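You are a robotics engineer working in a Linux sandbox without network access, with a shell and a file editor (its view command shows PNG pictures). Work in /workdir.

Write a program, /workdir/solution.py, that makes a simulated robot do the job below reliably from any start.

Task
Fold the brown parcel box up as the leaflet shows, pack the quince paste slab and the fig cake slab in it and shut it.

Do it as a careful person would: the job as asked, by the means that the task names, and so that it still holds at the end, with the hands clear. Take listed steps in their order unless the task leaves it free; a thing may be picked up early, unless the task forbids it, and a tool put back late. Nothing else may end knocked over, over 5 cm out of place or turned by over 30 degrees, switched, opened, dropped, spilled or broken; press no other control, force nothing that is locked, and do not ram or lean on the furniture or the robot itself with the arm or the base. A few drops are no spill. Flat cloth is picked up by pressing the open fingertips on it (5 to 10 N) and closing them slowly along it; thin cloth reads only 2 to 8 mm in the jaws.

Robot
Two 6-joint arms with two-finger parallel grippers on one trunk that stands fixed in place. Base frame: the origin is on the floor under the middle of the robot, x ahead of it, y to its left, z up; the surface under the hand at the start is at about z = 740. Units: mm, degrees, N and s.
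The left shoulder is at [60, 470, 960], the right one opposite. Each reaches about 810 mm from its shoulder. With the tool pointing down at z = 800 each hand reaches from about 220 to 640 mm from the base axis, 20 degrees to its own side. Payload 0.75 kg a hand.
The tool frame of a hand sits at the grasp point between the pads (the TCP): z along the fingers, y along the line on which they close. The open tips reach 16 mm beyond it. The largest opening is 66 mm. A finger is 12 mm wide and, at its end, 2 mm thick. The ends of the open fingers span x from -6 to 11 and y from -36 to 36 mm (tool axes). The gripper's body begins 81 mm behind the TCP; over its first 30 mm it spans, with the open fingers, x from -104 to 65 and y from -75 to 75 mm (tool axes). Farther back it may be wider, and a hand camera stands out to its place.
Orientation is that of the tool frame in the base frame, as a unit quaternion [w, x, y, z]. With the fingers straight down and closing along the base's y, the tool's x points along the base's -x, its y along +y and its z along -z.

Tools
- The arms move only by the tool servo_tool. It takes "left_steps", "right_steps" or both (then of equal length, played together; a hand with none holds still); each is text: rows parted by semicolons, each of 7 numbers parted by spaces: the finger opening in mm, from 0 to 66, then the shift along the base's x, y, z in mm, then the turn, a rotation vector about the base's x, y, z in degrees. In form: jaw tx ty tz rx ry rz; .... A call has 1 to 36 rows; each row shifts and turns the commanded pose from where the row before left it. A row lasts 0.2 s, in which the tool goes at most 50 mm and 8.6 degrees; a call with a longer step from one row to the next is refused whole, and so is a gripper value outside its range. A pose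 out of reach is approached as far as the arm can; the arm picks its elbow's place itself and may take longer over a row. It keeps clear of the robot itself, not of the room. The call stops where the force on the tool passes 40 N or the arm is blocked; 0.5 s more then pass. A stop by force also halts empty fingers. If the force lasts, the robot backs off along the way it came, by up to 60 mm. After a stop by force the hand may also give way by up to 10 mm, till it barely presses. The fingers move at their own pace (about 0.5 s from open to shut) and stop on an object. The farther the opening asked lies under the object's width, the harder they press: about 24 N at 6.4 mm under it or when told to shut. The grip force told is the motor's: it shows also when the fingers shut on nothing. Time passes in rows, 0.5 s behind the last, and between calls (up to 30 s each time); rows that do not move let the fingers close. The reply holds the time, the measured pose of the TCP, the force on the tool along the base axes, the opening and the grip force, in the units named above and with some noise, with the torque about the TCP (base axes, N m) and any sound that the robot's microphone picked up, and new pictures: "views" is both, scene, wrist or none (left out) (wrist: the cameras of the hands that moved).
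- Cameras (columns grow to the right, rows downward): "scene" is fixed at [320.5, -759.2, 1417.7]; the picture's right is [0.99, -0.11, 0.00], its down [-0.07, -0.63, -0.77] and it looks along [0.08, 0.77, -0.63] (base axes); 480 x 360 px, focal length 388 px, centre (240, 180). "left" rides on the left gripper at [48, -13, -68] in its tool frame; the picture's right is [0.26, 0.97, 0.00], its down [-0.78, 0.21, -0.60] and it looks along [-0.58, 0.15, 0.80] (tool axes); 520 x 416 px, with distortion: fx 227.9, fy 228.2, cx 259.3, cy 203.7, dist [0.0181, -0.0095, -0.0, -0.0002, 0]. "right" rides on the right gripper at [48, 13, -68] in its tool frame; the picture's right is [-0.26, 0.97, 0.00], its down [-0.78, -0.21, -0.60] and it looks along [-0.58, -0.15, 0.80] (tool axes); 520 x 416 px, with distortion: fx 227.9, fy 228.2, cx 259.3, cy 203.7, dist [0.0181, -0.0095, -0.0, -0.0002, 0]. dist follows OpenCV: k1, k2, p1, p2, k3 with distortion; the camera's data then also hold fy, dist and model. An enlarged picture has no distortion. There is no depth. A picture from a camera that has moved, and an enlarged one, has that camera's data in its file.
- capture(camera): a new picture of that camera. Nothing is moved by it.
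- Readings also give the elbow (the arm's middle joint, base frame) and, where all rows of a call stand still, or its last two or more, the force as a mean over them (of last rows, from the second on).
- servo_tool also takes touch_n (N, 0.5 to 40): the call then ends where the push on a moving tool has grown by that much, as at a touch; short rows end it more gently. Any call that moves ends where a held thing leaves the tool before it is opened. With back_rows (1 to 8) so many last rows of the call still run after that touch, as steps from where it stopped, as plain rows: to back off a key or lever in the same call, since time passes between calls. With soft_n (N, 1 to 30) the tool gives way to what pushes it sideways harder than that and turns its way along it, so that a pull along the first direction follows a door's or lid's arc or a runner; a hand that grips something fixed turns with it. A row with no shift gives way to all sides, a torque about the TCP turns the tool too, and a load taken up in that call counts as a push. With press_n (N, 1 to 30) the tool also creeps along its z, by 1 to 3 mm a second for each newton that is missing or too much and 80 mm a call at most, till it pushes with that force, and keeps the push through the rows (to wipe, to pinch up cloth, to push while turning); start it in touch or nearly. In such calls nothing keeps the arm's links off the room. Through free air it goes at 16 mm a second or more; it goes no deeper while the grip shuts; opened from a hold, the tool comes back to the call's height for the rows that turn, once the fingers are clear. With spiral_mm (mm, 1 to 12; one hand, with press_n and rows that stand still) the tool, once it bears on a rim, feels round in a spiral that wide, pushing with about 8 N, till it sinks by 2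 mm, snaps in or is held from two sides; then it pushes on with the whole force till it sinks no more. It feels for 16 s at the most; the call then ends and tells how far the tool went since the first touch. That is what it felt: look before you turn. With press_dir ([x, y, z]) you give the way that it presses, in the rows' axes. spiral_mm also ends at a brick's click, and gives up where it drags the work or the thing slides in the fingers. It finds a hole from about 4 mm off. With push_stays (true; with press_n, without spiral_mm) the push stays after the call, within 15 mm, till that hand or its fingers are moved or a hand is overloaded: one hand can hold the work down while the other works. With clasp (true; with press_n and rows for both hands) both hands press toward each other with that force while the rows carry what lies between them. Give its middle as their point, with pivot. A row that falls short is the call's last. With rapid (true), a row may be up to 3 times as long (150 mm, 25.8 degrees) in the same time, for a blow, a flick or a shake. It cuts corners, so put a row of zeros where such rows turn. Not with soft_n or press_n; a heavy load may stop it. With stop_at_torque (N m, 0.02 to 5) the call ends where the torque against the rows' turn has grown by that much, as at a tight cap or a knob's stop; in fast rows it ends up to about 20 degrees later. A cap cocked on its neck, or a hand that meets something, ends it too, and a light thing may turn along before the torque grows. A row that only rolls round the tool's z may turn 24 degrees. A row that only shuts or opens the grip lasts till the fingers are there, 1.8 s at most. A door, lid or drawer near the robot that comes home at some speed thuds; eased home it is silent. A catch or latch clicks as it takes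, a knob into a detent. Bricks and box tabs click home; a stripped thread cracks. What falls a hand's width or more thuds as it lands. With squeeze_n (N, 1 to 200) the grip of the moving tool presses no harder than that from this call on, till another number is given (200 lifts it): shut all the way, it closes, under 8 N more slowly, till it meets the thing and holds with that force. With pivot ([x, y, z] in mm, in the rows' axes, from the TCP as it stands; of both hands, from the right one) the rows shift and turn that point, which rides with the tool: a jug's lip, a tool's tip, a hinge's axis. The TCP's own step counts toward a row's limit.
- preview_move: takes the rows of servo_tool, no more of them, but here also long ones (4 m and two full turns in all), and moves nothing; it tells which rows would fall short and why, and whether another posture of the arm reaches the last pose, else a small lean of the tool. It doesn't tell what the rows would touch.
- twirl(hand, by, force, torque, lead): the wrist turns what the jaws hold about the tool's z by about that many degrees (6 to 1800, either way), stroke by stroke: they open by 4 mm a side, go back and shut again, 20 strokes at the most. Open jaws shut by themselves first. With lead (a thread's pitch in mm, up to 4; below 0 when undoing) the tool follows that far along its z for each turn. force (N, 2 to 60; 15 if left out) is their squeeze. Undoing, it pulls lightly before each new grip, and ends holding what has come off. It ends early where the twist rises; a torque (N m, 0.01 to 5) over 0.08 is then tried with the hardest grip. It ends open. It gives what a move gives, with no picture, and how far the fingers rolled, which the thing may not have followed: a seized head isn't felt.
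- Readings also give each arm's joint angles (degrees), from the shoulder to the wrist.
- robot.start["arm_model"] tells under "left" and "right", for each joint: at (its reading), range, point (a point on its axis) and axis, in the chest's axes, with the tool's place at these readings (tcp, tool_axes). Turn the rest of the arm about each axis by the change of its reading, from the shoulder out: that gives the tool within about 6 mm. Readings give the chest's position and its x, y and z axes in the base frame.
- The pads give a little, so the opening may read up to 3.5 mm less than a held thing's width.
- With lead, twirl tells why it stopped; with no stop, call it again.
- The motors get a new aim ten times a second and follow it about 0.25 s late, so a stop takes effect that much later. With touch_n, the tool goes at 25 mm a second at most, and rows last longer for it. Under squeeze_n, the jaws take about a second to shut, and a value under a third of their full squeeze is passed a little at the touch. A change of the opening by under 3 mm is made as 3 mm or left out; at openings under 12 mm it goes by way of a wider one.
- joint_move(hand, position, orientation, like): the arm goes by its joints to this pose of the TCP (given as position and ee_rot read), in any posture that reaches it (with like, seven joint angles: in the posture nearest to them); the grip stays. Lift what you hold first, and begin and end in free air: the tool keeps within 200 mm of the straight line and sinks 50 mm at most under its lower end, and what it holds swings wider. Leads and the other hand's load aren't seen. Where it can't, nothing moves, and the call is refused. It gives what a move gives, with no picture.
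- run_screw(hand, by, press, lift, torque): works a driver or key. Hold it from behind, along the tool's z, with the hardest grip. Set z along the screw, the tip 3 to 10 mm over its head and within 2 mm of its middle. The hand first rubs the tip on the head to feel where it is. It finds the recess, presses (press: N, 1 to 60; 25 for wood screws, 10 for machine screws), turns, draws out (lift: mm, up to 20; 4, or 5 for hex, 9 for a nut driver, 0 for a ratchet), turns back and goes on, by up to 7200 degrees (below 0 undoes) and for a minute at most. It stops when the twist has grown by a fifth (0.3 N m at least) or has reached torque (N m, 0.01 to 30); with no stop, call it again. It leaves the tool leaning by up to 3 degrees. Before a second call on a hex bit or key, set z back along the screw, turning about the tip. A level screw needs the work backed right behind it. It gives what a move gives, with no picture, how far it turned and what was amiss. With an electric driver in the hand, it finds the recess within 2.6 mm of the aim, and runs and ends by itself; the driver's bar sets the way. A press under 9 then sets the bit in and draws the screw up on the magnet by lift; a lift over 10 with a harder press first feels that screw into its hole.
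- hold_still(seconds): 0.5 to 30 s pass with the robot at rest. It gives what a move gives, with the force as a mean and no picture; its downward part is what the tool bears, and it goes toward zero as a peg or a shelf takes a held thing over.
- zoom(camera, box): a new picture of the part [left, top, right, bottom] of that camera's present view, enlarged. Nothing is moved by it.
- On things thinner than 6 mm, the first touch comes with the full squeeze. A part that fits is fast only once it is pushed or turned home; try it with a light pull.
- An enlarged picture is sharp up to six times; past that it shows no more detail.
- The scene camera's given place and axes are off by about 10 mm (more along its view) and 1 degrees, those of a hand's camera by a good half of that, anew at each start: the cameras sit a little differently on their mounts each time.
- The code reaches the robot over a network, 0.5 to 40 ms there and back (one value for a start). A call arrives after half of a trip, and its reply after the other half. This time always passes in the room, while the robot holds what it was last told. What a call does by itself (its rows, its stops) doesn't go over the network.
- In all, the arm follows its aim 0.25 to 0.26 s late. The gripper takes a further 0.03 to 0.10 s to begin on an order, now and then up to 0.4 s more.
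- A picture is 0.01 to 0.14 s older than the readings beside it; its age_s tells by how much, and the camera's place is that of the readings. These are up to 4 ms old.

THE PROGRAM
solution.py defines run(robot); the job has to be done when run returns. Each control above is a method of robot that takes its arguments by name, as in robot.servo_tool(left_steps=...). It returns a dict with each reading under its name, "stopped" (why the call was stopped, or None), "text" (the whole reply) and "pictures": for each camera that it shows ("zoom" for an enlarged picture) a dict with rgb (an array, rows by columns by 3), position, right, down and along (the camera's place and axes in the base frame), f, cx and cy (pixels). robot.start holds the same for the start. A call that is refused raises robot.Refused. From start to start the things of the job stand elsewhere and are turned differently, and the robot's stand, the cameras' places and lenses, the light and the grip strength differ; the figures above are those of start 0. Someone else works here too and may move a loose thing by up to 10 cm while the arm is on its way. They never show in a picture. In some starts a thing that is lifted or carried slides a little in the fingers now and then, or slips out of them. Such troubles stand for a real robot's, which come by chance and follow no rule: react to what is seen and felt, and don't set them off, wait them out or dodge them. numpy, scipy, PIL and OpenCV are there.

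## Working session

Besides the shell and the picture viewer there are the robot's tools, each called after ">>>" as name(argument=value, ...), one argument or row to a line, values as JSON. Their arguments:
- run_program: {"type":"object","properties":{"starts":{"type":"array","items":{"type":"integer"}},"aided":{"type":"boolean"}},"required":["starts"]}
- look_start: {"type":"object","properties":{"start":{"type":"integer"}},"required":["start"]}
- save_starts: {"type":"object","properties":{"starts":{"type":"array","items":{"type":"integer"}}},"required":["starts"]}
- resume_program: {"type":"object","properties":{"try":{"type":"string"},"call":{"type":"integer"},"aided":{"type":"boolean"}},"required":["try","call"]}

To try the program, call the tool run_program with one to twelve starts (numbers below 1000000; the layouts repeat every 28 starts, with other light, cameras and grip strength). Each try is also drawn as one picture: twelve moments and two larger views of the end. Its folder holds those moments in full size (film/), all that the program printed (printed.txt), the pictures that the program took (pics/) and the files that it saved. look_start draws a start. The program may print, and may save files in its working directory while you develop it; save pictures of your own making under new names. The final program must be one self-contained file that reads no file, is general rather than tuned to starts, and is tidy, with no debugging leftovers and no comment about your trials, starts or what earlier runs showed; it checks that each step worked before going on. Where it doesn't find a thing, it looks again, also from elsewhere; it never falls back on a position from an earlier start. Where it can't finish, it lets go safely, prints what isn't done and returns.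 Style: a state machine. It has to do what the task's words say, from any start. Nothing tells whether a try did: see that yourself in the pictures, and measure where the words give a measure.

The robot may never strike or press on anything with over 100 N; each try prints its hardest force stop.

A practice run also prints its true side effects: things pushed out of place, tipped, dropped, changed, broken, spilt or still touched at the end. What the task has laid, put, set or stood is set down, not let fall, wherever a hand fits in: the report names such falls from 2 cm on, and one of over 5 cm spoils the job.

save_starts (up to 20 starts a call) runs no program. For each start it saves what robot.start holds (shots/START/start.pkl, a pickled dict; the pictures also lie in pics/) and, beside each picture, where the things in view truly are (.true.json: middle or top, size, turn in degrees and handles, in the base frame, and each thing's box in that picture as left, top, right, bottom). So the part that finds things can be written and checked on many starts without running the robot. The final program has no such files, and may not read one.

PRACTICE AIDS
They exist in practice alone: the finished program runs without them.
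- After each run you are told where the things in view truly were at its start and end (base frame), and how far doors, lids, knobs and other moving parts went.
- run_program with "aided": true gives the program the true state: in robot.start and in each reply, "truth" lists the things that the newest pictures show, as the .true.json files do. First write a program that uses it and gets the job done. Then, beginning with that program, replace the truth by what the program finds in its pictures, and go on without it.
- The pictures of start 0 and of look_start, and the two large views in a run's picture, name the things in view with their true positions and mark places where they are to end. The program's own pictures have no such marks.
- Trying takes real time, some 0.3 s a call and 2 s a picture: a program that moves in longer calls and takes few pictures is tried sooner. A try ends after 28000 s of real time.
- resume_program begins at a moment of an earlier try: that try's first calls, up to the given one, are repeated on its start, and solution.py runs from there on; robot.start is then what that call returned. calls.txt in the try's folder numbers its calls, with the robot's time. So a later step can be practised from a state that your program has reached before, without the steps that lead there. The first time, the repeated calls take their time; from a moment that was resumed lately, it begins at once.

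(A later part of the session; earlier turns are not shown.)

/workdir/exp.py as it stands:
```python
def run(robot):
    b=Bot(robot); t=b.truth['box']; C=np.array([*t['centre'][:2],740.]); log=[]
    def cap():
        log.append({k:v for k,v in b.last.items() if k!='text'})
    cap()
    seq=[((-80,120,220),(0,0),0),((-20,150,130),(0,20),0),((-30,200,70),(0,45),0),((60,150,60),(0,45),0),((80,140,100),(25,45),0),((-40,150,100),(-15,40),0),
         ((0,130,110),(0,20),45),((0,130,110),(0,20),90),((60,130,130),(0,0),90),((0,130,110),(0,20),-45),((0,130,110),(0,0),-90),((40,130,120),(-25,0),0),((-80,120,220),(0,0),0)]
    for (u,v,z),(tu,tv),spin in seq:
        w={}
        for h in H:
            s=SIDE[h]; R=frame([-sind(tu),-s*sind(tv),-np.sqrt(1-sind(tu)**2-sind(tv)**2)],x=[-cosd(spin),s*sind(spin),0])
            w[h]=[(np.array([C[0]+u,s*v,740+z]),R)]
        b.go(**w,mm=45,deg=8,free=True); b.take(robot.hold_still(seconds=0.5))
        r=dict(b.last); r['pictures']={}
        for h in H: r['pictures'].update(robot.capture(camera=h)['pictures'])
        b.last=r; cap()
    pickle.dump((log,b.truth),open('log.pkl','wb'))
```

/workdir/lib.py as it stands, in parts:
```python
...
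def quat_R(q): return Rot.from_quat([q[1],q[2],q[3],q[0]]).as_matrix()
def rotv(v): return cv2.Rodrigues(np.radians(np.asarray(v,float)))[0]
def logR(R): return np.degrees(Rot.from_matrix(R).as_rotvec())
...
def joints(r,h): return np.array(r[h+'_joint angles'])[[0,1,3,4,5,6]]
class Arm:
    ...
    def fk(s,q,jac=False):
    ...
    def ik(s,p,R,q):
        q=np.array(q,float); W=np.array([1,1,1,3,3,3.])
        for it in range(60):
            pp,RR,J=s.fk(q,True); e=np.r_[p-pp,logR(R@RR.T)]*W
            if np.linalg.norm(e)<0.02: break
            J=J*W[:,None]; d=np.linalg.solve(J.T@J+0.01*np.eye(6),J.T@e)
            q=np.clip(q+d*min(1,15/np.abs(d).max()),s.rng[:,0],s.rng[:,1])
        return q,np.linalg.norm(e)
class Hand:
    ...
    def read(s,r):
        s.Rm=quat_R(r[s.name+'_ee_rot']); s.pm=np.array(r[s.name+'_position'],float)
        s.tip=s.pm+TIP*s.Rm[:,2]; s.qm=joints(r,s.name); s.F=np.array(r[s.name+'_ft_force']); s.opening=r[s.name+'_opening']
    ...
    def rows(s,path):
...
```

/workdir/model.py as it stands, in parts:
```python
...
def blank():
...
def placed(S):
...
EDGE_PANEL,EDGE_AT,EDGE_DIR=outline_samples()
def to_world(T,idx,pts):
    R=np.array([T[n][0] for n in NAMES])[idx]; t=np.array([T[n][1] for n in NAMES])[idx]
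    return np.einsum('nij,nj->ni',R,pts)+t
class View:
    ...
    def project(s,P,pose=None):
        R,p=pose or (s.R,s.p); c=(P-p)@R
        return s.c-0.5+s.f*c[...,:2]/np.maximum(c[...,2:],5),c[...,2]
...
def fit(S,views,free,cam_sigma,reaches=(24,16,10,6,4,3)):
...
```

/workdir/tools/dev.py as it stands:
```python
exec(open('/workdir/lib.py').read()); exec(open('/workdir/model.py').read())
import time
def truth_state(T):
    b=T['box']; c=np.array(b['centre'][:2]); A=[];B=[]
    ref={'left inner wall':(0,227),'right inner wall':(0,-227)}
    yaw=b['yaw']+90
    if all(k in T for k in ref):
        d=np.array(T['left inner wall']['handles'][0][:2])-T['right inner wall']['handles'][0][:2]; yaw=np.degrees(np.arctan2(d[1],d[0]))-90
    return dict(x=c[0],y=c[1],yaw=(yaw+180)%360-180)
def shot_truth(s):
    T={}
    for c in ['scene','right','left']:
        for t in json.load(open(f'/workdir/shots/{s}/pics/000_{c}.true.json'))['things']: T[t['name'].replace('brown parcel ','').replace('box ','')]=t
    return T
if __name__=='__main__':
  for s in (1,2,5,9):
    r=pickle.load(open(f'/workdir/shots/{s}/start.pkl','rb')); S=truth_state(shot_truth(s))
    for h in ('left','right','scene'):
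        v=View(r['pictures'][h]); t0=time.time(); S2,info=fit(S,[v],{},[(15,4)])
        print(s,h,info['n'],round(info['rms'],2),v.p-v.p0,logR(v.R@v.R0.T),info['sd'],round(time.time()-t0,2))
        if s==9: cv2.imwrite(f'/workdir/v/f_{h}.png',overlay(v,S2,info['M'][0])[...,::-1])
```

```bash
cd /workdir; cat > /tmp/t2.py <<'EOF'
__name__='x'; exec(open('/workdir/tools/dev.py').read())
D={}
for run in ('015_start0','015_start20'):
    log,T=pickle.load(open(f'runs/{run}/log.pkl','rb')); S=truth_state(T)
    for h in H:
        print(run,h); rows=[]
        for r in log:
            v=View(r['pictures'][h]); S2,info=fit(S,[v],{},[(15,4)],reaches=(30,24,16,10,6,4,3,3))
            Rm=quat_R(r[h+'_ee_rot']); pm=np.array(r[h+'_position']); tip=pm+16*Rm[:,2]
            dR=v.R@v.R0.T; tip2=v.p+dR@(tip-v.p0)
            print(' n',info['n'],'%.2f'%info['rms'],'tip err',tip2-tip,'rot',logR(dR),'| tool: tip',Rm.T@(tip2-tip),'rot',Rm.T@logR(dR),'q',joints(r,h).round(0))
            rows.append((joints(r,h),v.p0,v.R0,v.p,v.R,info['n'],pm,Rm,info['sd']))
        D[run,h]=(log[0]['arm_model'][h],rows)
pickle.dump(D,open('/tmp/cal.pkl','wb'))
EOF
python3 /tmp/t2.py | head -31
```

```text
015_start0 left
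 n 120 0.24 tip err [  7.1  -0.1 -11.6] rot [ 1.5 -2.6 -1.7] | tool: tip [-7.2 -0.1 11.5] rot [-1.5 -2.6  1.6] q [36. 13. 80.  0. 88. 36.]
 n 206 0.15 tip err [  8.8  -2.4 -11.6] rot [ 0.5 -2.7 -2.2] | tool: tip [-8.7 -2.6 11.6] rot [-0.5 -2.7  2.2] q [62.  9. 95. -0. 77. 62.]
 n 171 0.26 tip err [  6.   -4.4 -13.2] rot [ 1.  -2.5 -2.8] | tool: tip [-6.1  0.3 13.8] rot [-1.  -1.4  3.5] q [ 45.  10. 116.  22.  42.  30.]
 n 198 0.53 tip err [ -1.2  -7.  -14.1] rot [ 1.5 -1.5 -3.3] | tool: tip [ 1.2  5.1 14.8] rot [-1.5  1.3  3.4] q [ 26.  15. 139.  88.  40. -52.]
 n 139 0.31 tip err [ -0.2  -6.9 -14.8] rot [ 1.5 -1.8 -3.2] | tool: tip [ 0.2  5.7 15.3] rot [-1.5  1.   3.5] q [ 27.  29. 116.  78.  41. -38.]
 n 184 0.34 tip err [ -4.5  -9.  -17.8] rot [ 1.7 -1.8 -2.4] | tool: tip [-3.6  8.4 18.3] rot [-2.8  0.8  1.9] q [ 22.  42.  86.  57.  76. -18.]
 n 177 0.33 tip err [  1.8  -7.3 -10. ] rot [ 1.8 -1.8 -3.1] | tool: tip [ 1.5  1.  12.4] rot [-0.8  0.7  3.9] q [ 46.   6. 141. 117.  16. -61.]
 n 163 0.14 tip err [  4.3 -10.8 -10. ] rot [ 1.3 -2.2 -2.9] | tool: tip [-7.9 -1.9 13. ] rot [-1.7  0.2  3.5] q [ 44.  16. 111.  23.  41. -14.]
 n 154 0.21 tip err [ -1.9 -12.3  -9.4] rot [ 1.3 -2.3 -2.8] | tool: tip [-8.4 -1.6 13. ] rot [-1.2  1.4  3.4] q [ 44.  16. 110.  22.  43. -62.]
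 n 205 0.27 tip err [  0.9 -11.5 -11. ] rot [ 1.5 -2.3 -2.5] | tool: tip [-11.5   0.9  11. ] rot [-2.3  1.6  2.4] q [ 46.  29.  83.   0.  68. -44.]
 n 117 0.35 tip err [  3.    1.  -13.9] rot [ 0.9 -2.4 -2.9] | tool: tip [-5.9  1.5 12.8] rot [ 0.3 -1.7  3.5] q [ 45.  16. 109.  19.  44.  75.]
 n 122 0.27 tip err [ -0.2   5.5 -10.8] rot [ 0.7 -2.3 -2.7] | tool: tip [-5.3  0.3 10.9] rot [ 2.3 -0.6  2.7] q [ 52.  24.  95.  -1.  62. 142.]
 n 126 0.32 tip err [ 9.9 -5.9 -4.8] rot [ 0.8 -2.2 -3.4] | tool: tip [-7.3 -6.   8.3] rot [ 0.6 -2.2  3.4] q [ 56.  20. 103. -27.  47.  73.]
 n 202 0.15 tip err [  8.7  -2.4 -11.7] rot [ 0.5 -2.7 -2.2] | tool: tip [-8.6 -2.3 11.8] rot [-0.4 -2.7  2.2] q [61. 10. 94. -0. 76. 62.]
015_start0 right
 n 160 0.27 tip err [-1.2  3.8  1.9] rot [0.2 0.3 3. ] | tool: tip [ 1.2  3.8 -1.9] rot [-0.2  0.3 -3. ] q [51. 12. 79.  0. 89. 51.]
 n 176 0.28 tip err [0.7 4.1 2.6] rot [-0.   0.6  2.8] | tool: tip [-0.7  4.1 -2.6] rot [ 0.   0.5 -2.8] q [61. 10. 95.  0. 76. 61.]
 n 168 0.32 tip err [1.6 3.6 4.4] rot [ 0.2 -0.6  2.6] | tool: tip [-1.5  4.9 -2.9] rot [-0.2  0.3 -2.6] q [ 44.   8. 117.  22.  42.  30.]
 n 193 0.50 tip err [4.3 1.9 7.5] rot [ 0.7 -2.2  1.7] | tool: tip [-4.2  6.7 -3.9] rot [-0.7 -0.3 -2.8] q [ 26.  16. 139.  88.  40. -52.]
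 n 163 0.53 tip err [4.4 1.9 5.2] rot [ 1.  -2.4  1.9] | tool: tip [-4.4  5.  -2.4] rot [-1.  -0.3 -3. ] q [ 27.  28. 116.  77.  40. -37.]
 n 209 0.53 tip err [4.8 0.7 6.6] rot [ 2.4 -1.9  1.5] | tool: tip [-2.8  5.6 -5.2] rot [-1.1 -0.  -3.2] q [ 22.  42.  86.  57.  76. -18.]
 n 174 0.44 tip err [2.9 2.4 6.4] rot [-0.  -2.   1.8] | tool: tip [-3.7  6.  -2.4] rot [-0.7 -0.3 -2.6] q [ 46.   6. 141. 118.  17. -62.]
 n 215 0.52 tip err [-1.8  3.   5.5] rot [ 0.3 -0.4  2.7] | tool: tip [-1.9  4.7 -4.1] rot [-0.6  0.3 -2.6] q [ 44.  16. 111.  23.  41. -15.]
 n 231 0.30 tip err [-4.6 -1.5  4.4] rot [ 0.2 -0.4  2.6] | tool: tip [-0.2  4.7 -4.6] rot [-0.5 -0.2 -2.6] q [ 44.  16. 110.  22.  42. -62.]
 n 226 0.29 tip err [-5.5 -0.   3.8] rot [0.1 0.6 2.8] | tool: tip [ 0.   5.5 -3.8] rot [-0.6 -0.1 -2.8] q [ 46.  29.  83.   0.  68. -44.]
 n 69 0.34 tip err [ 4.2 -0.2  4.8] rot [ 1.2 -0.8  2.8] | tool: tip [-2.1  3.6 -4.8] rot [-0.7  0.8 -3. ] q [ 44.  17. 109.  19.  45.  75.]
 n 89 0.24 tip err [ 4.8 -3.3  4.1] rot [0.6 0.4 2.8] | tool: tip [-3.4  4.9 -3.9] rot [ 0.3  0.7 -2.8] q [ 52.  23.  96.  -2.  61. 143.]
 n 74 0.28 tip err [1.5 3.8 1.2] rot [-1.7  0.3  2.1] | tool: tip [-1.8  3.8 -0.6] rot [ 0.7  0.2 -2.6] q [ 56.  20. 104. -27.  47.  73.]
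 n 179 0.27 tip err [0.6 4.  2.6] rot [-0.   0.5  2.8] | tool: tip [-0.6  4.  -2.6] rot [ 0.   0.5 -2.8] q [61. 10. 93. -0. 77. 62.]
015_start20 left
```

```bash
cd /workdir; cat > /tmp/t3.py <<'EOF'
__name__='x'; exec(open('/workdir/tools/dev.py').read())
from scipy.optimize import least_squares
np.set_printoptions(precision=2)
for run in ('015_start0','015_start20'):
    log,T=pickle.load(open(f'runs/{run}/log.pkl','rb')); S=truth_state(T); TT=placed(S)
    data={}
    for h in H:
        arm=Arm(log[0]['arm_model'][h],np.array([0,0,960.])); rows=[]
        for r in log:
            v=View(r['pictures'][h]); S2,info=fit(S,[v],{},[(15,4)],reaches=(30,24,16,10,6,4,3,3)); m=info['M'][0]
            Rm=quat_R(r[h+'_ee_rot']); pm=np.array(r[h+'_position']); q=arm.ik(pm,Rm,joints(r,h))[0]
            res=((v.project(to_world(TT,EDGE_PANEL[m[0]],m[1]))[0]-m[2])*m[3]).sum(1); ok=np.abs(res)<1.2
            p,R,J=arm.fk(q,True)
            rows.append((q,v,[a[ok] for a in m],Rm.T@v.R0,Rm.T@(v.p0-pm),J))
        data[h]=(arm,rows)
    for h in H:
        arm,rows=data[h]
        for mode in ('offs','offs+sag','offs+sag+f'):
            def res(x,per=False):
                out=[]; TT=placed(dict(x=S['x']+x[17],y=S['y']+x[18],yaw=S['yaw']+x[19]))
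                for q,v,m,Rc,pc,J in rows:
                    dq=x[:6].copy()
                    if 'sag' in mode:
                        pw=arm.fk(q)[0]-150*arm.fk(q)[1][:,2]
                        tz=J[2]+np.array([np.cross(J[3:,i],-120*arm.fk(q)[1][:,2])[2] for i in range(6)])*np.pi/180
                        dq[1:5]-=x[12:16]*tz[1:5]/5
                    p,R=arm.fk(q+dq); pose=(R@rotv(x[9:12])@Rc,p+R@(pc+x[6:9]))
                    xy=v.project(to_world(TT,EDGE_PANEL[m[0]],m[1]),pose)[0]
                    if '+f' in mode: xy=(xy-v.c)*(1+x[16]/100)+v.c
                    out.append(((xy-m[2])*m[3]).sum(1))
                if per: return np.array([np.sqrt(np.mean(o**2)) for o in out])
                return np.r_[np.concatenate(out)*.3,x/np.r_[[3]*6,[6]*3,[1]*3,[2]*4,1,.5,.5,.2]]
            x=least_squares(res,np.zeros(20)).x
            print(run,h,mode,'q',x[:6],'mount',x[6:12],'sag',x[12:16],x[16:],'rms %.2f max %.2f'%(res(x,True).mean(),res(x,True).max()))
EOF
python3 /tmp/t3.py
```

```text
015_start0 left offs q [ 1.17  0.38 -0.28 -2.48 -0.75 -0.76] mount [-8.14  1.47  9.67  0.06  0.08  0.11] sag [ 0.  0. -0.  0.] [-0.    0.64 -0.45 -0.43] rms 0.45 max 0.59
015_start0 left offs+sag q [ 1.18  0.29 -0.24 -2.5  -0.74 -0.76] mount [-8.13  1.7  10.11  0.12  0.08  0.09] sag [0.   0.   0.39 0.62] [-0.    0.59 -0.36 -0.43] rms 0.44 max 0.53
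015_start0 left offs+sag+f q [ 1.18  0.3  -0.24 -2.5  -0.74 -0.76] mount [-8.34  1.7  10.3   0.11  0.09  0.09] sag [ 0.01 -0.01  0.35  0.65] [-0.18  0.58 -0.34 -0.44] rms 0.43 max 0.53
015_start0 right offs q [-0.36  0.05 -0.12  0.62  0.48 -2.82] mount [-1.35  4.94 -3.23 -0.02  0.02 -0.44] sag [-0.  0. -0. -0.] [ 0.   -0.11 -0.06 -0.11] rms 0.45 max 0.69
015_start0 right offs+sag q [-0.34  0.19 -0.22  0.59  0.5  -2.83] mount [-1.35  4.89 -3.34 -0.03  0.02 -0.44] sag [-0.06  0.03 -0.25  0.15] [-0.   -0.02  0.08 -0.09] rms 0.44 max 0.68
015_start0 right offs+sag+f q [-0.34  0.21 -0.24  0.56  0.5  -2.81] mount [-2.31  4.91 -2.55  0.02  0.04 -0.44] sag [-0.03  0.02 -0.46  0.24] [-0.73 -0.05 -0.03 -0.04] rms 0.42 max 0.57
015_start20 left offs q [ 0.37 -0.04  0.16 -1.26 -0.25  1.47] mount [ 8.19 -1.5  -3.08 -0.   -0.37 -0.17] sag [-0.  0.  0.  0.] [ 0.   -0.1   0.2  -0.04] rms 0.38 max 0.50
015_start20 left offs+sag q [ 0.39  0.16 -0.02 -1.29 -0.26  1.45] mount [ 8.15 -1.25 -3.13  0.06 -0.38 -0.18] sag [-0.13  0.18  0.19 -0.07] [ 0.   -0.03  0.14 -0.07] rms 0.37 max 0.50
015_start20 left offs+sag+f q [ 0.39  0.17 -0.02 -1.29 -0.26  1.46] mount [ 8.01 -1.27 -3.03  0.05 -0.37 -0.18] sag [-0.13  0.18  0.15 -0.08] [-0.11 -0.04  0.16 -0.08] rms 0.37 max 0.49
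015_start20 right offs q [-0.49 -0.11  0.08  2.56 -1.2   2.13] mount [ 0.62 -4.47  7.12  0.02  0.23  0.31] sag [ 0. -0. -0. -0.] [-0.    0.63  0.88  0.27] rms 0.60 max 0.77
015_start20 right offs+sag q [-0.59 -0.21  0.59  2.71 -1.07  2.05] mount [ 0.8  -4.11  7.3   0.08  0.21  0.31] sag [ 0.07 -0.59  0.86  0.1 ] [0.   0.54 0.77 0.22] rms 0.56 max 0.75
015_start20 right offs+sag+f q [-0.57 -0.27  0.6   2.67 -1.08  2.13] mount [-0.43 -3.98  8.47  0.18  0.23  0.32] sag [ 0.14 -0.59  0.57  0.22] [-1.03  0.4   0.48  0.24] rms 0.52 max 0.62
```

```bash
cd /workdir
mkdir -p src; cat > src/a_math.py <<'EOF'
import cv2
import numpy as np
from scipy.spatial.transform import Rotation

TABLE = 740.0
HANDS = ('left', 'right')
SIDE = {'left': 1, 'right': -1}
TIP = 16.0
UP = np.array([0.0, 0.0, 1.0])


def unit(v):
    v = np.asarray(v, float)
    return v / np.linalg.norm(v)


def sind(a):
    return np.sin(np.radians(a))


def cosd(a):
    return np.cos(np.radians(a))


def rotv(v):
    """Rotation matrix of a rotation vector in degrees."""
    return cv2.Rodrigues(np.radians(np.asarray(v, float)))[0]


def log_rot(R):
    """Rotation vector, in degrees, of a rotation matrix."""
    return np.degrees(Rotation.from_matrix(R).as_rotvec())


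def quat_rot(q):
    return Rotation.from_quat([q[1], q[2], q[3], q[0]]).as_matrix()


def frame(z, x=None, y=None):
    """Tool axes with the given z, and x or y as near as can be to the one given."""
    z = unit(z)
    if x is not None:
        x = unit(np.asarray(x, float) - z * np.dot(x, z))
        y = np.cross(z, x)
    else:
        y = unit(np.asarray(y, float) - z * np.dot(y, z))
        x = np.cross(y, z)
    return np.column_stack([x, y, z])


def nearest_rotation(M):
    U, _, V = np.linalg.svd(M)
    return U @ V


EOF
cat > src/b_box.py <<'EOF'
# ---------------------------------------------------------------- the box
# Box axes: origin under the middle of the floor panel, u toward the lid, v to the left, z up.
# A box state is a dict of x, y, yaw and the angle of each crease (0 is flat).

def mirrored(points):
    return list(points) + [(u, -v) for u, v in points[::-1]]


def cut_blank():
    """Panel name -> (parent, point on its crease, crease axis, outline on the flat blank)."""
    panels = {
        'base': (None, None, None, mirrored([(-56.5, 98.2), (56.5, 98.2)])),
        'front': ('base', (-56.5, 0), (0, 1),
                  mirrored([(-111, 3), (-114, 8), (-121.4, 10.8), (-121.4, 95), (-56.5, 95)])),
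        'back': ('base', (56.5, 0), (0, -1), mirrored([(56.5, 95), (121.6, 95)])),
        'lid': ('back', (121.6, 0), (0, -1), mirrored([(121.6, 87.6), (231.6, 87.6)])),
        'flap': ('lid', (231.4, 0), (0, -1),
                 mirrored([(231.6, 82.5), (272.4, 82.4), (282.1, 79.7), (288.3, 72.1), (290.4, 61.7)])),
    }
    ear = [(59.6, 95), (59.8, 143.5), (63.3, 146.9), (103.8, 146.8), (117.6, 122.3), (119.3, 95)]
    outer = [(-57, 98.2), (-58.3, 102), (-58.3, 163.3), (58.3, 163.3), (58.3, 102), (57, 98.2)]
    top = [(-54, 163.3), (-53.7, 170.1), (53.7, 170.1), (54, 163.3)]
    half = [(-53.7, 170.1), (-50.9, 231.8), (-40.4, 231.8), (-39, 234.6), (-20.8, 234.6), (-19.4, 231.8)]
    inner = half + [(-u, v) for u, v in half[::-1]]
    wing = [(124.4, 87.6), (126.1, 98.2), (131.1, 109.1), (140.6, 120.6), (153.8, 131.8), (170.9, 142.6),
            (205.4, 142.8), (224.9, 87.6)]
    for side, s in SIDE.items():
        for name, parent, crease, points in (
                ('outer', 'base', 98.2, outer), ('top', side + ' outer', 163.3, top),
                ('inner', side + ' top', 170.1, inner), ('front ear', 'front', 95, [(-u, v) for u, v in ear[::-1]]),
                ('back ear', 'back', 95, ear), ('wing', 'lid', 87.2, wing)):
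            panels[f'{side} {name}'] = (parent, (0, s * crease), (s, 0), [(u, s * v) for u, v in points[::s]])
    return panels


PANELS = cut_blank()
NAMES = list(PANELS)
CARD = 3.0


def placed(box):
    """Panel name -> (R, t), which carries a point of the flat blank to its place in the room."""
    out = {}
    for name, (parent, at, axis, _) in PANELS.items():
        if parent is None:
            out[name] = (rotv([0, 0, box['yaw']]), np.array([box['x'], box['y'], TABLE]))
        else:
            R, t = out[parent]
            Q = rotv(np.array([*axis, 0.0]) * box.get(name, 0))
            pivot = np.array([*at, CARD / 2])
            out[name] = (R @ Q, t + R @ (pivot - Q @ pivot))
    return out


def edge_samples(step=5.0):
    rows = []
    for i, name in enumerate(NAMES):
        points = np.array(PANELS[name][3], float)
        for a, b in zip(points, np.roll(points, -1, 0)):
            n = int(round(np.linalg.norm(b - a) / step))
            rows += [(i, *(a + (b - a) * (j + 0.5) / n), *unit(b - a)) for j in range(n)]
    rows = np.array(rows)
    return rows[:, 0].astype(int), rows[:, 1:3], rows[:, 3:5]


EDGE_PANEL, EDGE_AT, EDGE_DIR = edge_samples()


def to_room(places, panel, points):
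    R = np.array([places[n][0] for n in NAMES])[panel]
    t = np.array([places[n][1] for n in NAMES])[panel]
    return np.einsum('nij,nj->ni', R, points) + t


def outline(places, name, z):
    points = np.array(PANELS[name][3], float)
    R, t = places[name]
    return np.c_[points, np.full(len(points), z)] @ R.T + t


EOF
cat > src/c_vision.py <<'EOF'
# ---------------------------------------------------------------- seeing

class View:
    """One picture, freed of distortion, with the camera's pose (R, p) and simple colour maps."""

    def __init__(self, picture, camera):
        self.camera = camera
        self.f = float(picture['f'])
        self.centre = np.array([picture['cx'], picture['cy']], float)
        self.rgb = picture['rgb']
        if picture.get('dist') is not None:
            K = np.array([[self.f, 0, self.centre[0]], [0, picture['fy'], self.centre[1]], [0, 0, 1]])
            square = K.copy()
            square[1, 1] = self.f
            self.rgb = cv2.undistort(self.rgb, K, np.asarray(picture['dist'], float), None, square)
        self.R = nearest_rotation(np.column_stack([picture['right'], picture['down'], picture['along']]))
        self.p = np.array(picture['position'], float)
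        self.told = (self.R, self.p)
        r, g, b = cv2.split(cv2.GaussianBlur(self.rgb.astype(np.float32), (0, 0), 0.7))
        total = r + g + b + 12
        self.light, self.warm, self.red, self.contrast = total / 3, (r - b) / total, (r - g) / total, r - b
        self.card = ((self.warm > 0.07) & (self.light > 45) & (self.red < 0.75 * self.warm)).astype(np.float32)
        self.table = ((self.warm < 0) & (self.light > 45)).astype(np.float32)

    def project(self, points, pose=None):
        R, p = pose or (self.R, self.p)
        local = (points - p) @ R
        return self.centre - 0.5 + self.f * local[..., :2] / np.maximum(local[..., 2:], 5), local[..., 2]

    @staticmethod
    def sample(image, xy):
        xy = xy.astype(np.float32)
        return cv2.remap(image, xy[..., 0], xy[..., 1], cv2.INTER_LINEAR, borderMode=cv2.BORDER_CONSTANT)

    def paint(self, mask, polygon):
        depth = (polygon - self.p) @ self.R[:, 2] - 10
        kept = []
        for i in range(len(polygon)):
            j = (i + 1) % len(polygon)
            if depth[i] > 0:
                kept.append(polygon[i])
            if depth[i] * depth[j] < 0:
                kept.append(polygon[i] + (polygon[j] - polygon[i]) * depth[i] / (depth[i] - depth[j]))
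        if len(kept) > 2:
            cv2.fillPoly(mask, [np.round(self.project(np.array(kept))[0] * 8).astype(np.int32)], 1, shift=3)

    def silhouette(self, places):
        mask = np.zeros(self.warm.shape, np.uint8)
        for name in NAMES:
            for z in (0, CARD):
                self.paint(mask, outline(places, name, z))
        return mask.astype(np.float32)

    def match(self, places, reach):
        """Pair points on the model's silhouette with card-to-table steps up to reach pixels away."""
        def pixels(flat, z):
            return self.project(to_room(places, EDGE_PANEL, np.c_[flat, np.full(len(flat), z)]))

        (under, depth), (over, _), (ahead, _) = pixels(EDGE_AT, 0), pixels(EDGE_AT, CARD), pixels(EDGE_AT + EDGE_DIR, CARD)
        along = ahead - over
        length = np.maximum(np.linalg.norm(along, axis=1), 1e-6)
        normal = np.c_[along[:, 1], -along[:, 0]] / length[:, None]
        mask = self.silhouette(places)
        gap = 2.5 + np.abs(((over - under) * normal).sum(1))[:, None] / 2
        plus, minus = (self.sample(mask, ((under + over) / 2 + s * gap * normal)[None])[0] for s in (1, -1))
        normal *= np.where(plus > minus, -1, 1)[:, None]
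        upper = ((over - under) * normal).sum(1) > 0
        edge = np.where(upper[:, None], over, under)
        inside = ((edge > 3) & (edge < np.array(mask.shape[::-1]) - 4)).all(1)
        index = np.nonzero((np.minimum(plus, minus) < 0.1) & inside & (depth > 20) & (length * depth / self.f > 0.2))[0]
        if not len(index):
            return index, np.zeros((0, 3)), np.zeros((0, 2)), np.zeros((0, 2))
        k = np.arange(-reach - 3, reach + 4)
        line = edge[index, None] + k[None, :, None] * normal[index, None]
        card, table = self.sample(self.card, line) > 0.5, self.sample(self.table, line) > 0.5
        value = self.sample(self.contrast, line)
        clean = card[:, :-6] & card[:, 1:-5] & table[:, 5:-1] & table[:, 6:]
        score = np.where(clean, (value[:, 2:-4] - value[:, 4:-2]) / (1 + (k[3:-3] / reach) ** 2), 0)
        row, best = np.arange(len(index)), score.argmax(1)
        high, low = value[row, best + 1], value[row, best + 5]
        part = sum(np.clip((value[row, best + m] - low) / np.maximum(high - low, 1), 0, 1) for m in (2, 3, 4))
        found = edge[index] + (k[best + 3] - 1.5 + part)[:, None] * normal[index]
        got = score[row, best] > 0
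        index = index[got]
        return EDGE_PANEL[index], np.c_[EDGE_AT[index], CARD * upper[index]], found[got], normal[index]

    def misfit(self, places, matches, pose=None):
        panel, points, found, normal = matches
        return ((self.project(to_room(places, panel, points), pose)[0] - found) * normal).sum(1)


def robust_step(residual, x, sigma, width):
    """One Gauss-Newton step on pixel residuals, with a Cauchy loss and a zero-mean prior on x."""
    r = residual(x)
    J = np.column_stack([(residual(x + 0.02 * e) - r) / 0.02 for e in np.eye(len(x))])
    step = np.zeros(len(x))
    for scale in (3, 3, 1, 1, 1, 1):
        w = 0.25 / width ** 2 / (1 + ((r + J @ step) / (scale * width)) ** 2)
        A = J.T @ (J * w[:, None]) + np.diag(1 / sigma ** 2)
        step = -np.linalg.solve(A, J.T @ (w * r) + x / sigma ** 2)
    return x + step, np.sqrt(np.diag(np.linalg.inv(A)))


def fit_box(box, views, free, camera_sigma, reaches=(24, 16, 10, 6, 4, 3)):
    """Fit the values named in free (name -> prior spread) and each camera's pose to the silhouettes.

    Returns the new box state, the spread left on each value and the number of edge points that agree."""
    keys = list(free)
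    sigma = np.r_[[free[k] for k in keys], np.tile(np.repeat(camera_sigma, 3), len(views))]
    start = [(v.R, v.p) for v in views]

    def state(x):
        return {**box, **{k: box.get(k, 0) + d for k, d in zip(keys, x)}}

    def pose(x, i):
        d = x[len(keys) + 6 * i:][:6]
        return rotv(d[3:]) @ start[i][0], start[i][1] + d[:3]

    def residual(x):
        places = placed(state(x))
        return np.concatenate([v.misfit(places, v.matches, pose(x, i)) for i, v in enumerate(views)])

    x = np.zeros(len(sigma))
    for reach in reaches:
        places = placed(state(x))
        for v in views:
            v.matches = v.match(places, reach)
        x, spread = robust_step(residual, x, sigma, max(0.8, reach / 4))
        for i, v in enumerate(views):
            v.R, v.p = pose(x, i)
    return state(x), dict(zip(keys, spread)), int((np.abs(residual(x)) < 1.2).sum())


CELL = 4.0
GRID_X, GRID_Y = np.arange(-100, 900, CELL), np.arange(-700, 700, CELL)


def from_above(view, image, height):
    """An image of the view laid on a level grid (rows along x, columns along y) at that height."""
    grid = np.stack(np.broadcast_arrays(GRID_X[:, None], GRID_Y[None, :], TABLE + height), -1)
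    xy, depth = view.project(grid)
    return view.sample(image, xy) * (depth > 20)


def search_blank(views):
    """Coarse place of the flat blank: the best overlap of its shape with card-coloured parts of the table."""
    evidence = sum(from_above(v, v.card - v.table, CARD) for v in views).astype(np.float32)
    half = 80
    best = (0, None)
    for yaw in range(-180, 180, 4):
        places = placed({'x': 0, 'y': 0, 'yaw': yaw})
        shape = np.zeros((2 * half + 1,) * 2, np.uint8)
        for name in NAMES:
            cv2.fillPoly(shape, [np.round(outline(places, name, 0)[:, 1::-1] / CELL + half).astype(np.int32)], 1)
        rim = cv2.dilate(shape, np.ones((15, 15), np.uint8))
        score = cv2.matchTemplate(evidence, 2 * shape.astype(np.float32) - rim, cv2.TM_CCORR)
        i, j = np.unravel_index(score.argmax(), score.shape)
        if score[i, j] > max(best[0], 0.25 * shape.sum()):
            best = (score[i, j], {'x': GRID_X[i + half], 'y': GRID_Y[j + half], 'yaw': float(yaw)})
    return best[1]


EOF
cat > src/d_arms.py <<'EOF'
# ---------------------------------------------------------------- moving

JOINTS = [0, 1, 3, 4, 5, 6]
DEAD_BAND = np.array([0.22, 0.9, 0.45, 0.12, 0.2, 0.15])


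class Arm:
    """Kinematics of one arm from the robot's own model."""

    def __init__(self, model, chest):
        self.at = np.array(model['at'])[JOINTS]
        self.range = np.array(model['range'])[JOINTS]
        self.points = np.array(model['point'])[JOINTS] + chest
        self.axes = np.array([unit(model['axis'][i]) for i in JOINTS])
        self.tcp = np.array(model['tcp']) + chest
        self.tool = nearest_rotation(np.array(model['tool_axes']).T)

    def forward(self, q, jacobian=False):
        R, t, axes, points = np.eye(3), np.zeros(3), [], []
        for axis, point, turn in zip(self.axes, self.points, q - self.at):
            axes.append(R @ axis)
            points.append(R @ point + t)
            Q = rotv(axis * turn)
            R, t = R @ Q, R @ (point - Q @ point) + t
        p, R = R @ self.tcp + t, R @ self.tool
        if not jacobian:
            return p, R
        return p, R, np.hstack([np.radians(np.cross(axes, p - np.array(points))), axes]).T

    def inverse(self, p, R, q):
        weight = np.array([1, 1, 1, 3, 3, 3.0])
        for _ in range(60):
            now, axes, J = self.forward(q, True)
            error = np.r_[p - now, log_rot(R @ axes.T)] * weight
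            if np.linalg.norm(error) < 0.02:
                break
            J = J * weight[:, None]
            step = np.linalg.solve(J.T @ J + 0.01 * np.eye(6), J.T @ error)
            q = np.clip(q + step * min(1, 15 / np.abs(step).max()), self.range[:, 0], self.range[:, 1])
        return q, np.linalg.norm(error)


class Hand:
    """One hand. Poses are those of the point midway between the fingertips, corrected by the calibration:
    tip and axes are where it is, aim and R where it was last sent."""

    def __init__(self, name, start):
        self.name = name
        self.arm = Arm(start['arm_model'][name], np.array(start['chest position'], float))
        self.offset, self.mount = np.zeros(6), np.zeros(6)
        self.lag = np.zeros(6)
        self.jaw = min(66, round(start[name + '_opening']))
        self.read(start)
        self.sync()

    def read(self, reply):
        self.told = (np.array(reply[self.name + '_position'], float), quat_rot(reply[self.name + '_ee_rot']))
        self.joints = self.arm.inverse(*self.told, np.array(reply[self.name + '_joint angles'])[JOINTS])[0]
        p, self.axes = self.arm.forward(self.joints + self.offset)
        self.tip = p + TIP * self.axes[:, 2]
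        self.force = np.array(reply[self.name + '_ft_force'])
        self.opening = reply[self.name + '_opening']

    def sync(self):
        """Take the place where the hand has come to rest as its aim."""
        self.q, self.aim, self.R = self.joints, self.tip, self.axes
        self.command = self.arm.forward(self.q + self.lag)

    def ease(self, direction, part):
        """Let go of the push on what the hand touches, and take up part of the dead band toward a direction."""
        self.q, self.aim, self.R = self.joints, self.tip, self.axes
        turn = np.linalg.solve(self.arm.forward(self.q, True)[2], np.r_[direction, 0, 0, 0])
        self.lag = part * DEAD_BAND * np.clip(turn / 0.05, -1, 1)

    def path(self, way, mm, deg):
        """Cut way points (tip, axes, jaw; None keeps the last) into steps of at most mm and deg."""
        p, R, jaw = self.aim, self.R, self.jaw
        steps = []
        for point in way:
            q, Q, opening = (*point, None, None)[:3]
            q = p if q is None else np.asarray(q, float)
            Q = R if Q is None else Q
            jaw = jaw if opening is None else opening
            turn = log_rot(Q @ R.T)
            n = int(max(1, np.ceil(np.linalg.norm(q - p) / mm), np.ceil(np.linalg.norm(turn) / deg)))
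            steps += [(p + (q - p) * i / n, rotv(turn * i / n) @ R, jaw) for i in range(1, n + 1)]
            p, R = q, Q
        return steps

    def rows(self, steps):
        """Servo rows for the steps. Each joint is led by its dead band in the way that it last turned."""
        rows = []
        for tip, R, jaw in steps:
            q, miss = self.arm.inverse(tip - TIP * R[:, 2], R, self.q + self.offset)
            q = q - self.offset
            watch(self, q, miss, tip)  # DEV
            self.lag = np.clip(self.lag + (q - self.q) * DEAD_BAND / 0.08, -DEAD_BAND, DEAD_BAND)
            p, Q = self.arm.forward(q + self.lag)
            row = [jaw, *(p - self.command[0]), *log_rot(Q @ self.command[1].T)]
            rows.append(' '.join(f'{value:.3f}' for value in row))
            self.q, self.command, self.aim, self.R, self.jaw = q, (p, Q), tip, R, jaw
        return ';'.join(rows)

    def camera_pose(self, view, offset, mount):
        p, R = self.arm.forward(view.joints + offset)
        return R @ rotv(mount[3:]) @ view.in_tool[0], p + R @ (view.in_tool[1] + mount[:3])


class Rig:
    """Both hands and the cameras."""

    def __init__(self, robot):
        self.robot = robot
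        self.reply = robot.start
        self.hands = {name: Hand(name, robot.start) for name in HANDS}
        self.scene_shift = np.zeros(6)

    def take(self, reply):
        self.reply = reply
        for hand in self.hands.values():
            hand.read(reply)

    def move(self, ways, mm=30, deg=7, free=False, **options):
        """Run way points for one or both hands. False if the robot stopped on the way."""
        paths = {name: self.hands[name].path(way, mm, deg) for name, way in ways.items()}
        count = max(len(path) for path in paths.values())
        for path in paths.values():
            path += [path[-1]] * (count - len(path))
        for i in range(0, count, 36):
            rows = {name + '_steps': self.hands[name].rows(path[i:i + 36]) for name, path in paths.items()}
            self.take(self.robot.servo_tool(**rows, **options))
            remark(self)  # DEV
            if self.reply['stopped']:
                for hand in self.hands.values():
                    hand.lag = np.zeros(6)
                    hand.sync()
                return False
        if free:
            for name in paths:
                self.hands[name].sync()
        return True

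    def view(self, camera, picture=None):
        """A view from that camera, placed by the calibration."""
        if picture is None:
            reply = self.robot.capture(camera=camera)
            note_truth(reply)  # DEV
            picture = reply['pictures'][camera]
        view = View(picture, camera)
        if camera in HANDS:
            hand = self.hands[camera]
            p, R = hand.told
            view.joints, view.in_tool = hand.joints, (R.T @ view.R, R.T @ (view.p - p))
            view.R, view.p = hand.camera_pose(view, hand.offset, hand.mount)
        else:
            view.R, view.p = rotv(self.scene_shift[3:]) @ view.R, view.p + self.scene_shift[:3]
        return view

    def calibrate(self, box, views):
        """Find joint offsets, camera mounts and the blank's place from views already matched to the blank.

        Returns the blank's place and the worst view's median misfit in pixels."""
        arm_sigma = [1, 0.5, 0.5, 2, 2, 2] + [6] * 3 + [0.5] * 3
        sigma = np.array([50, 50, 20] + arm_sigma * 2 + [12] * 3 + [1] * 3)

        def state(x):
            return {'x': box['x'] + x[0], 'y': box['y'] + x[1], 'yaw': box['yaw'] + x[2]}

        def misfits(x):
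            places, out = placed(state(x)), []
            for v in views:
                if v.camera in HANDS:
                    own = x[3 + 12 * HANDS.index(v.camera):]
                    pose = self.hands[v.camera].camera_pose(v, own[:6], own[6:12])
                else:
                    pose = rotv(x[30:33]) @ v.told[0], v.told[1] + x[27:30]
                out.append(v.misfit(places, v.matches, pose))
            return out

        x = np.zeros(len(sigma))
        for width in (8, 2, 0.8):
            x, _ = robust_step(lambda x: np.concatenate(misfits(x)), x, sigma, width)
        for i, hand in enumerate(self.hands.values()):
            hand.offset, hand.mount = x[3 + 12 * i:][:6], x[9 + 12 * i:][:6]
            hand.read(self.reply)
            hand.sync()
        self.scene_shift = x[27:33]
        return state(x), max(np.median(np.abs(m)) for m in misfits(x))


EOF
cat > src/dev.py <<'EOF'
import pickle, base64, sys
np.set_printoptions(precision=1,suppress=True,linewidth=220)
TRUTH={}; FRESH={}
RENAME={'front wall':'front','back wall':'back','tuck flap':'flap'}
def tname(n):
    n=n.replace('brown parcel box ','').replace('brown parcel ','').replace('lid wing','wing').replace('wall top','top').replace('outer wall','outer').replace('inner wall','inner')
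    return RENAME.get(n,n)
def note_truth(reply):
    d={tname(t['name']):t for t in reply.get('truth',[])}; FRESH.update(d); TRUTH.update(d)
def short(n): return ''.join(w[0] for w in n.split()) if ' ' in n else n
def truth_line():
    if 'box' not in TRUTH: return ''
    b=TRUTH['box']; s=f"T[{b['centre'][0]:.0f},{b['centre'][1]:.0f},{b['centre'][2]:.0f} y{b['yaw']+90:.0f} t{b['tilt']:.0f}] "+' '.join(f"{short(n)}={t['now']:.0f}" for n,t in sorted(FRESH.items()) if 'now' in t and abs(t['now'])>1.5)
    FRESH.clear(); return s
def true_box():
    b=TRUTH['box']; return {'x':b['centre'][0],'y':b['centre'][1],'yaw':b['yaw']+90,**{n:t['now'] for n,t in TRUTH.items() if 'now' in t}}
WARNED={}
def watch(hand,q,miss,tip):
    if miss>1: kind='REACH'
    elif np.abs(q-hand.q).max()>25 or abs(q[4])<11: kind='SINGULAR'
    else: return
    if not WARNED.get((kind,hand.name)): print(kind,hand.name,tip,round(miss,1),q.round(0))
    WARNED[kind,hand.name]=True
def remark(rig):
    WARNED.clear(); note_truth(rig.reply)
    extra=[l for l in rig.reply['text'].split('chest axes')[1].split('\n')[1:] if not l.startswith('stops so far') and l.strip()]
    if extra or rig.reply['stopped']: print('NOTE',rig.reply['stopped'],[e[:150] for e in extra])
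def overlay(v,S,k=2):
    im=cv2.resize(v.rgb,None,fx=k,fy=k,interpolation=cv2.INTER_CUBIC); T=placed(S)
    for n in NAMES:
        xy,z=v.project(outline(T,n,3))
        if z.min()>10: cv2.polylines(im,[np.round(((xy+.5)*k-.5)*8).astype(np.int32)],True,(0,255,0),1,cv2.LINE_AA,3)
    if hasattr(v,'matches'):
        for p in v.matches[2]: cv2.circle(im,tuple(np.round((p+.5)*k-.5).astype(int)),1,(255,0,255),-1)
    return im
class Counted:
    """Counts the robot calls, so that a saved state can be paired with a call number."""
    def __init__(s,robot,n=0): s._r=robot; s.n=n
    def __getattr__(s,k):
        a=getattr(s._r,k)
        if k in('start','Refused'): return a
        def f(*x,**kw):
            s.n+=1; return a(*x,**kw)
        return f
def save_state(job,tag):
    rig=job.rig; r,rep=rig.robot,rig.reply; rig.robot=None; rig.reply=None
    d={k:v for k,v in job.__dict__.items() if k not in('rig','hands','robot')}
    hands={n:{k:v for k,v in h.__dict__.items() if k!='arm'} for n,h in rig.hands.items()}
    arms={n:h.arm.__dict__ for n,h in rig.hands.items()}
    pickle.dump((d,hands,arms,{k:v for k,v in rig.__dict__.items() if k not in('hands','robot','reply')},dict(TRUTH),r.n),open(f'state_{r.n}_{tag}.pkl','wb'))
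    rig.robot,rig.reply=r,rep
def load_state(cls,robot,blob):
    d,hands,arms,rigd,T,n=pickle.loads(base64.b64decode(blob)); TRUTH.update(T)
    job=cls.__new__(cls); job.__dict__.update(d); rig=Rig.__new__(Rig); rig.__dict__.update(rigd); rig.robot=Counted(robot,n); rig.reply=robot.start; rig.hands={}
    for name in HANDS:
        h=Hand.__new__(Hand); h.__dict__.update(hands[name]); h.arm=Arm.__new__(Arm); h.arm.__dict__.update(arms[name]); rig.hands[name]=h
    job.rig=rig; job.hands=rig.hands
    return job
EOF
cat > tools/build.py <<'EOF'
"""build.py exp.py [state.pkl]  -> solution.py (dev);  build.py final -> tidy solution.py"""
import sys,glob,base64
parts=sorted(glob.glob('/workdir/src/[a-y]_*.py'))
src=''.join(open(p).read() for p in parts)
if sys.argv[1]=='final':
    src+=open('/workdir/src/z_run.py').read()
    src=''.join(l for l in src.splitlines(True) if not l.rstrip().endswith('# DEV'))
else:
    src+=open('/workdir/src/dev.py').read()
    src+='\nSTATE=%r\n'%(base64.b64encode(open(sys.argv[2],'rb').read()).decode() if len(sys.argv)>2 else None)
    src+=open(sys.argv[1]).read()
open('/workdir/solution.py','w').write(src); compile(src,'solution.py','exec')
EOF
cat > tools/env.py <<'EOF'
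import glob,json
exec(''.join(open(p).read() for p in sorted(glob.glob('/workdir/src/[a-y]_*.py')))+open('/workdir/src/dev.py').read())
def shot(s):
    TRUTH.clear()
    for c in ['scene','right','left']: note_truth({'truth':json.load(open(f'/workdir/shots/{s}/pics/000_{c}.true.json'))['things']})
    return pickle.load(open(f'/workdir/shots/{s}/start.pkl','rb'))
class Fake:
    def __init__(s,r): s.start=r
EOF
cat > /tmp/t4.py <<'EOF'
exec(open('/workdir/tools/env.py').read())
import time
for s in range(28):
    r=shot(s); rig=Rig(Fake(r)); vs=[rig.view(c,r['pictures'][c]) for c in ('left','right','scene')]
    t0=time.time(); b=search_blank(vs); T=true_box(); t1=time.time()
    ns=[fit_box(b,[v],{},(15,4),(30,24,16,10,6,4,3))[2] for v in vs]
    print(s,np.array([b[k]-T[k] for k in('x','y','yaw')]),ns,round(t1-t0,2),end=' | ')
EOF
python3 /tmp/t4.py; head -5 runs/015_start0/calls.txt
```

```text
0 [ 5.  2. -1.] [119, 157, 309] 0.24 | 1 [10. -2.  1.] [232, 187, 338] 0.23 | 2 [-27.   7.   2.] [163, 112, 327] 0.23 | 3 [14. -5.  2.] [234, 180, 256] 0.22 | 4 [-40.  -6.  -4.] [103, 22, 259] 0.22 | 5 [ 7.  0. -2.] [171, 162, 312] 0.22 | 6 [ -1. -16.   1.] [149, 110, 275] 0.23 | 7 [11. -1. -1.] [203, 170, 322] 0.23 | 8 [14.  5.  0.] [75, 155, 278] 0.23 | 9 [11. 10. -3.] [164, 190, 287] 0.23 | 10 [-5. -3.  0.] [146, 221, 250] 0.23 | 11 [-1.  6.  0.] [198, 81, 291] 0.24 | 12 [ -5. -20.   1.] [138, 231, 341] 0.22 | 13 [-7. -2. -1.] [176, 125, 161] 0.22 | 14 [-5. -5.  0.] [81, 185, 200] 0.22 | 15 [ 5. 13. -1.] [74, 167, 305] 0.22 | 16 [ 18. -17.   2.] [185, 121, 297] 0.22 | 17 [-12.  11.   2.] [201, 110, 253] 0.22 | 18 [ 6. 26.  1.] [158, 96, 174] 0.22 | 19 [7. 0. 2.] [197, 180, 332] 0.24 | 20 [ 10. -16.   4.] [172, 167, 233] 0.23 | 21 [15. -3.  2.] [175, 128, 341] 0.23 | 22 [ 1.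 10. -2.] [91, 112, 303] 0.23 | 23 [19.  6.  1.] [190, 167, 316] 0.23 | 24 [15. -7.  0.] [96, 181, 300] 0.23 | 25 [8. 6. 2.] [212, 160, 254] 0.22 | 26 [-12.  16.   0.] [153, 192, 265] 0.23 | 27 [-1. 11.  1.] [110, 132, 248] 0.23 | 1 1.6 s servo_tool
2 2.6 s hold_still
3 2.6 s capture
4 2.7 s capture
5 3.8 s servo_tool
```

```bash
cd /workdir; cat > src/e_job.py <<'EOF'
# ---------------------------------------------------------------- the job

def lean(hand, toward_u=0.0, outward=0.0, spin=0.0):
    """Tool axes pointing down, the wrist leaning ahead and to its own side; at spin 0 the camera faces the robot."""
    s = SIDE[hand]
    back = np.array([sind(toward_u), s * sind(outward), np.sqrt(1 - sind(toward_u) ** 2 - sind(outward) ** 2)])
    return frame(-back, x=[-cosd(spin), s * sind(spin), 0])


STILL = (None,)
SURVEY = (((-50, 150, 250), (0, 0, 0)), ((-10, 150, 150), (0, 20, 0)), ((50, 160, 120), (20, 38, 0)),
          ((30, 150, 120), (10, 25, 50)), ((60, 150, 140), (0, 0, 95)), ((60, 150, 150), (-22, 0, 45)),
          ((0, 150, 150), (0, 10, -40)), ((-30, 190, 240), (0, 0, 10)))


class Job:
    def __init__(self, robot):
        self.rig = Rig(robot)
        self.hands = self.rig.hands
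        self.box = None

    def survey(self):
        """Look at the flat blank from several sides and calibrate the arms and cameras on it."""
        rig = self.rig
        views = [rig.view(c, rig.reply['pictures'][c]) for c in (*HANDS, 'scene')]
        box = search_blank(views)
        box, _, _ = fit_box(box, views, {'x': 30, 'y': 30, 'yaw': 5}, (12, 2.5), (30, 24, 16, 10))
        kept = []
        for (dx, dy, z), angles in SURVEY:
            rig.move({h: [([box['x'] + dx, box['y'] + SIDE[h] * dy, TABLE + z], lean(h, *angles), 66), STILL, STILL]
                      for h in HANDS}, mm=45, deg=8, free=True, views='wrist')
            kept += [rig.view(h, rig.reply['pictures'][h]) for h in HANDS]
        kept.append(rig.view('scene'))
        counts = [fit_box(box, [v], {}, (15, 4), (36, 30, 24, 16, 10, 6, 4, 3))[2] for v in kept]
        print(counts)  # DEV
        self.box, worst = rig.calibrate(box, [v for v, n in zip(kept, counts) if n > 60])
        print('worst', worst)  # DEV
        return kept
EOF
cat > exp.py <<'EOF'
def run(robot):
    note_truth(robot.start); job=Job(Counted(robot)); rig=job.rig
    vs=job.survey(); b=job.box
    print({k:round(float(v),1) for k,v in b.items()},truth_line(),'calls',rig.robot.n)
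    for h in rig.hands.values(): print(h.offset,h.mount)
    save_state(job,'cal'); pickle.dump([(v.camera,v.rgb,v.__dict__.get('in_tool'),v.f,v.centre) for v in vs[:2]],open('v.pkl','wb'))
    for ang in ((0,0,0),(15,35,0),(0,20,90)):
        P={h:np.array([b['x']+20,b['y']+SIDE[h]*150,TABLE+3]) for h in HANDS}
        for h in HANDS:
            P[h]=placed(b)['base'][0]@[20,SIDE[h]*150,3]+placed(b)['base'][1]
        rig.move({h:[(P[h]+[0,0,60],lean(h,*ang),0),(P[h]+[0,0,15],)] for h in HANDS},free=True)
        rig.move({h:[(P[h]+[0,0,-4],)] for h in HANDS},mm=5)
        print(ang,[(h.tip-P[n],h.force) for n,h in rig.hands.items()])
        rig.move({h:[(P[h]+[0,0,60],)] for h in HANDS},free=True)
EOF
python3 tools/build.py exp.py
```

```text
(no output)
```

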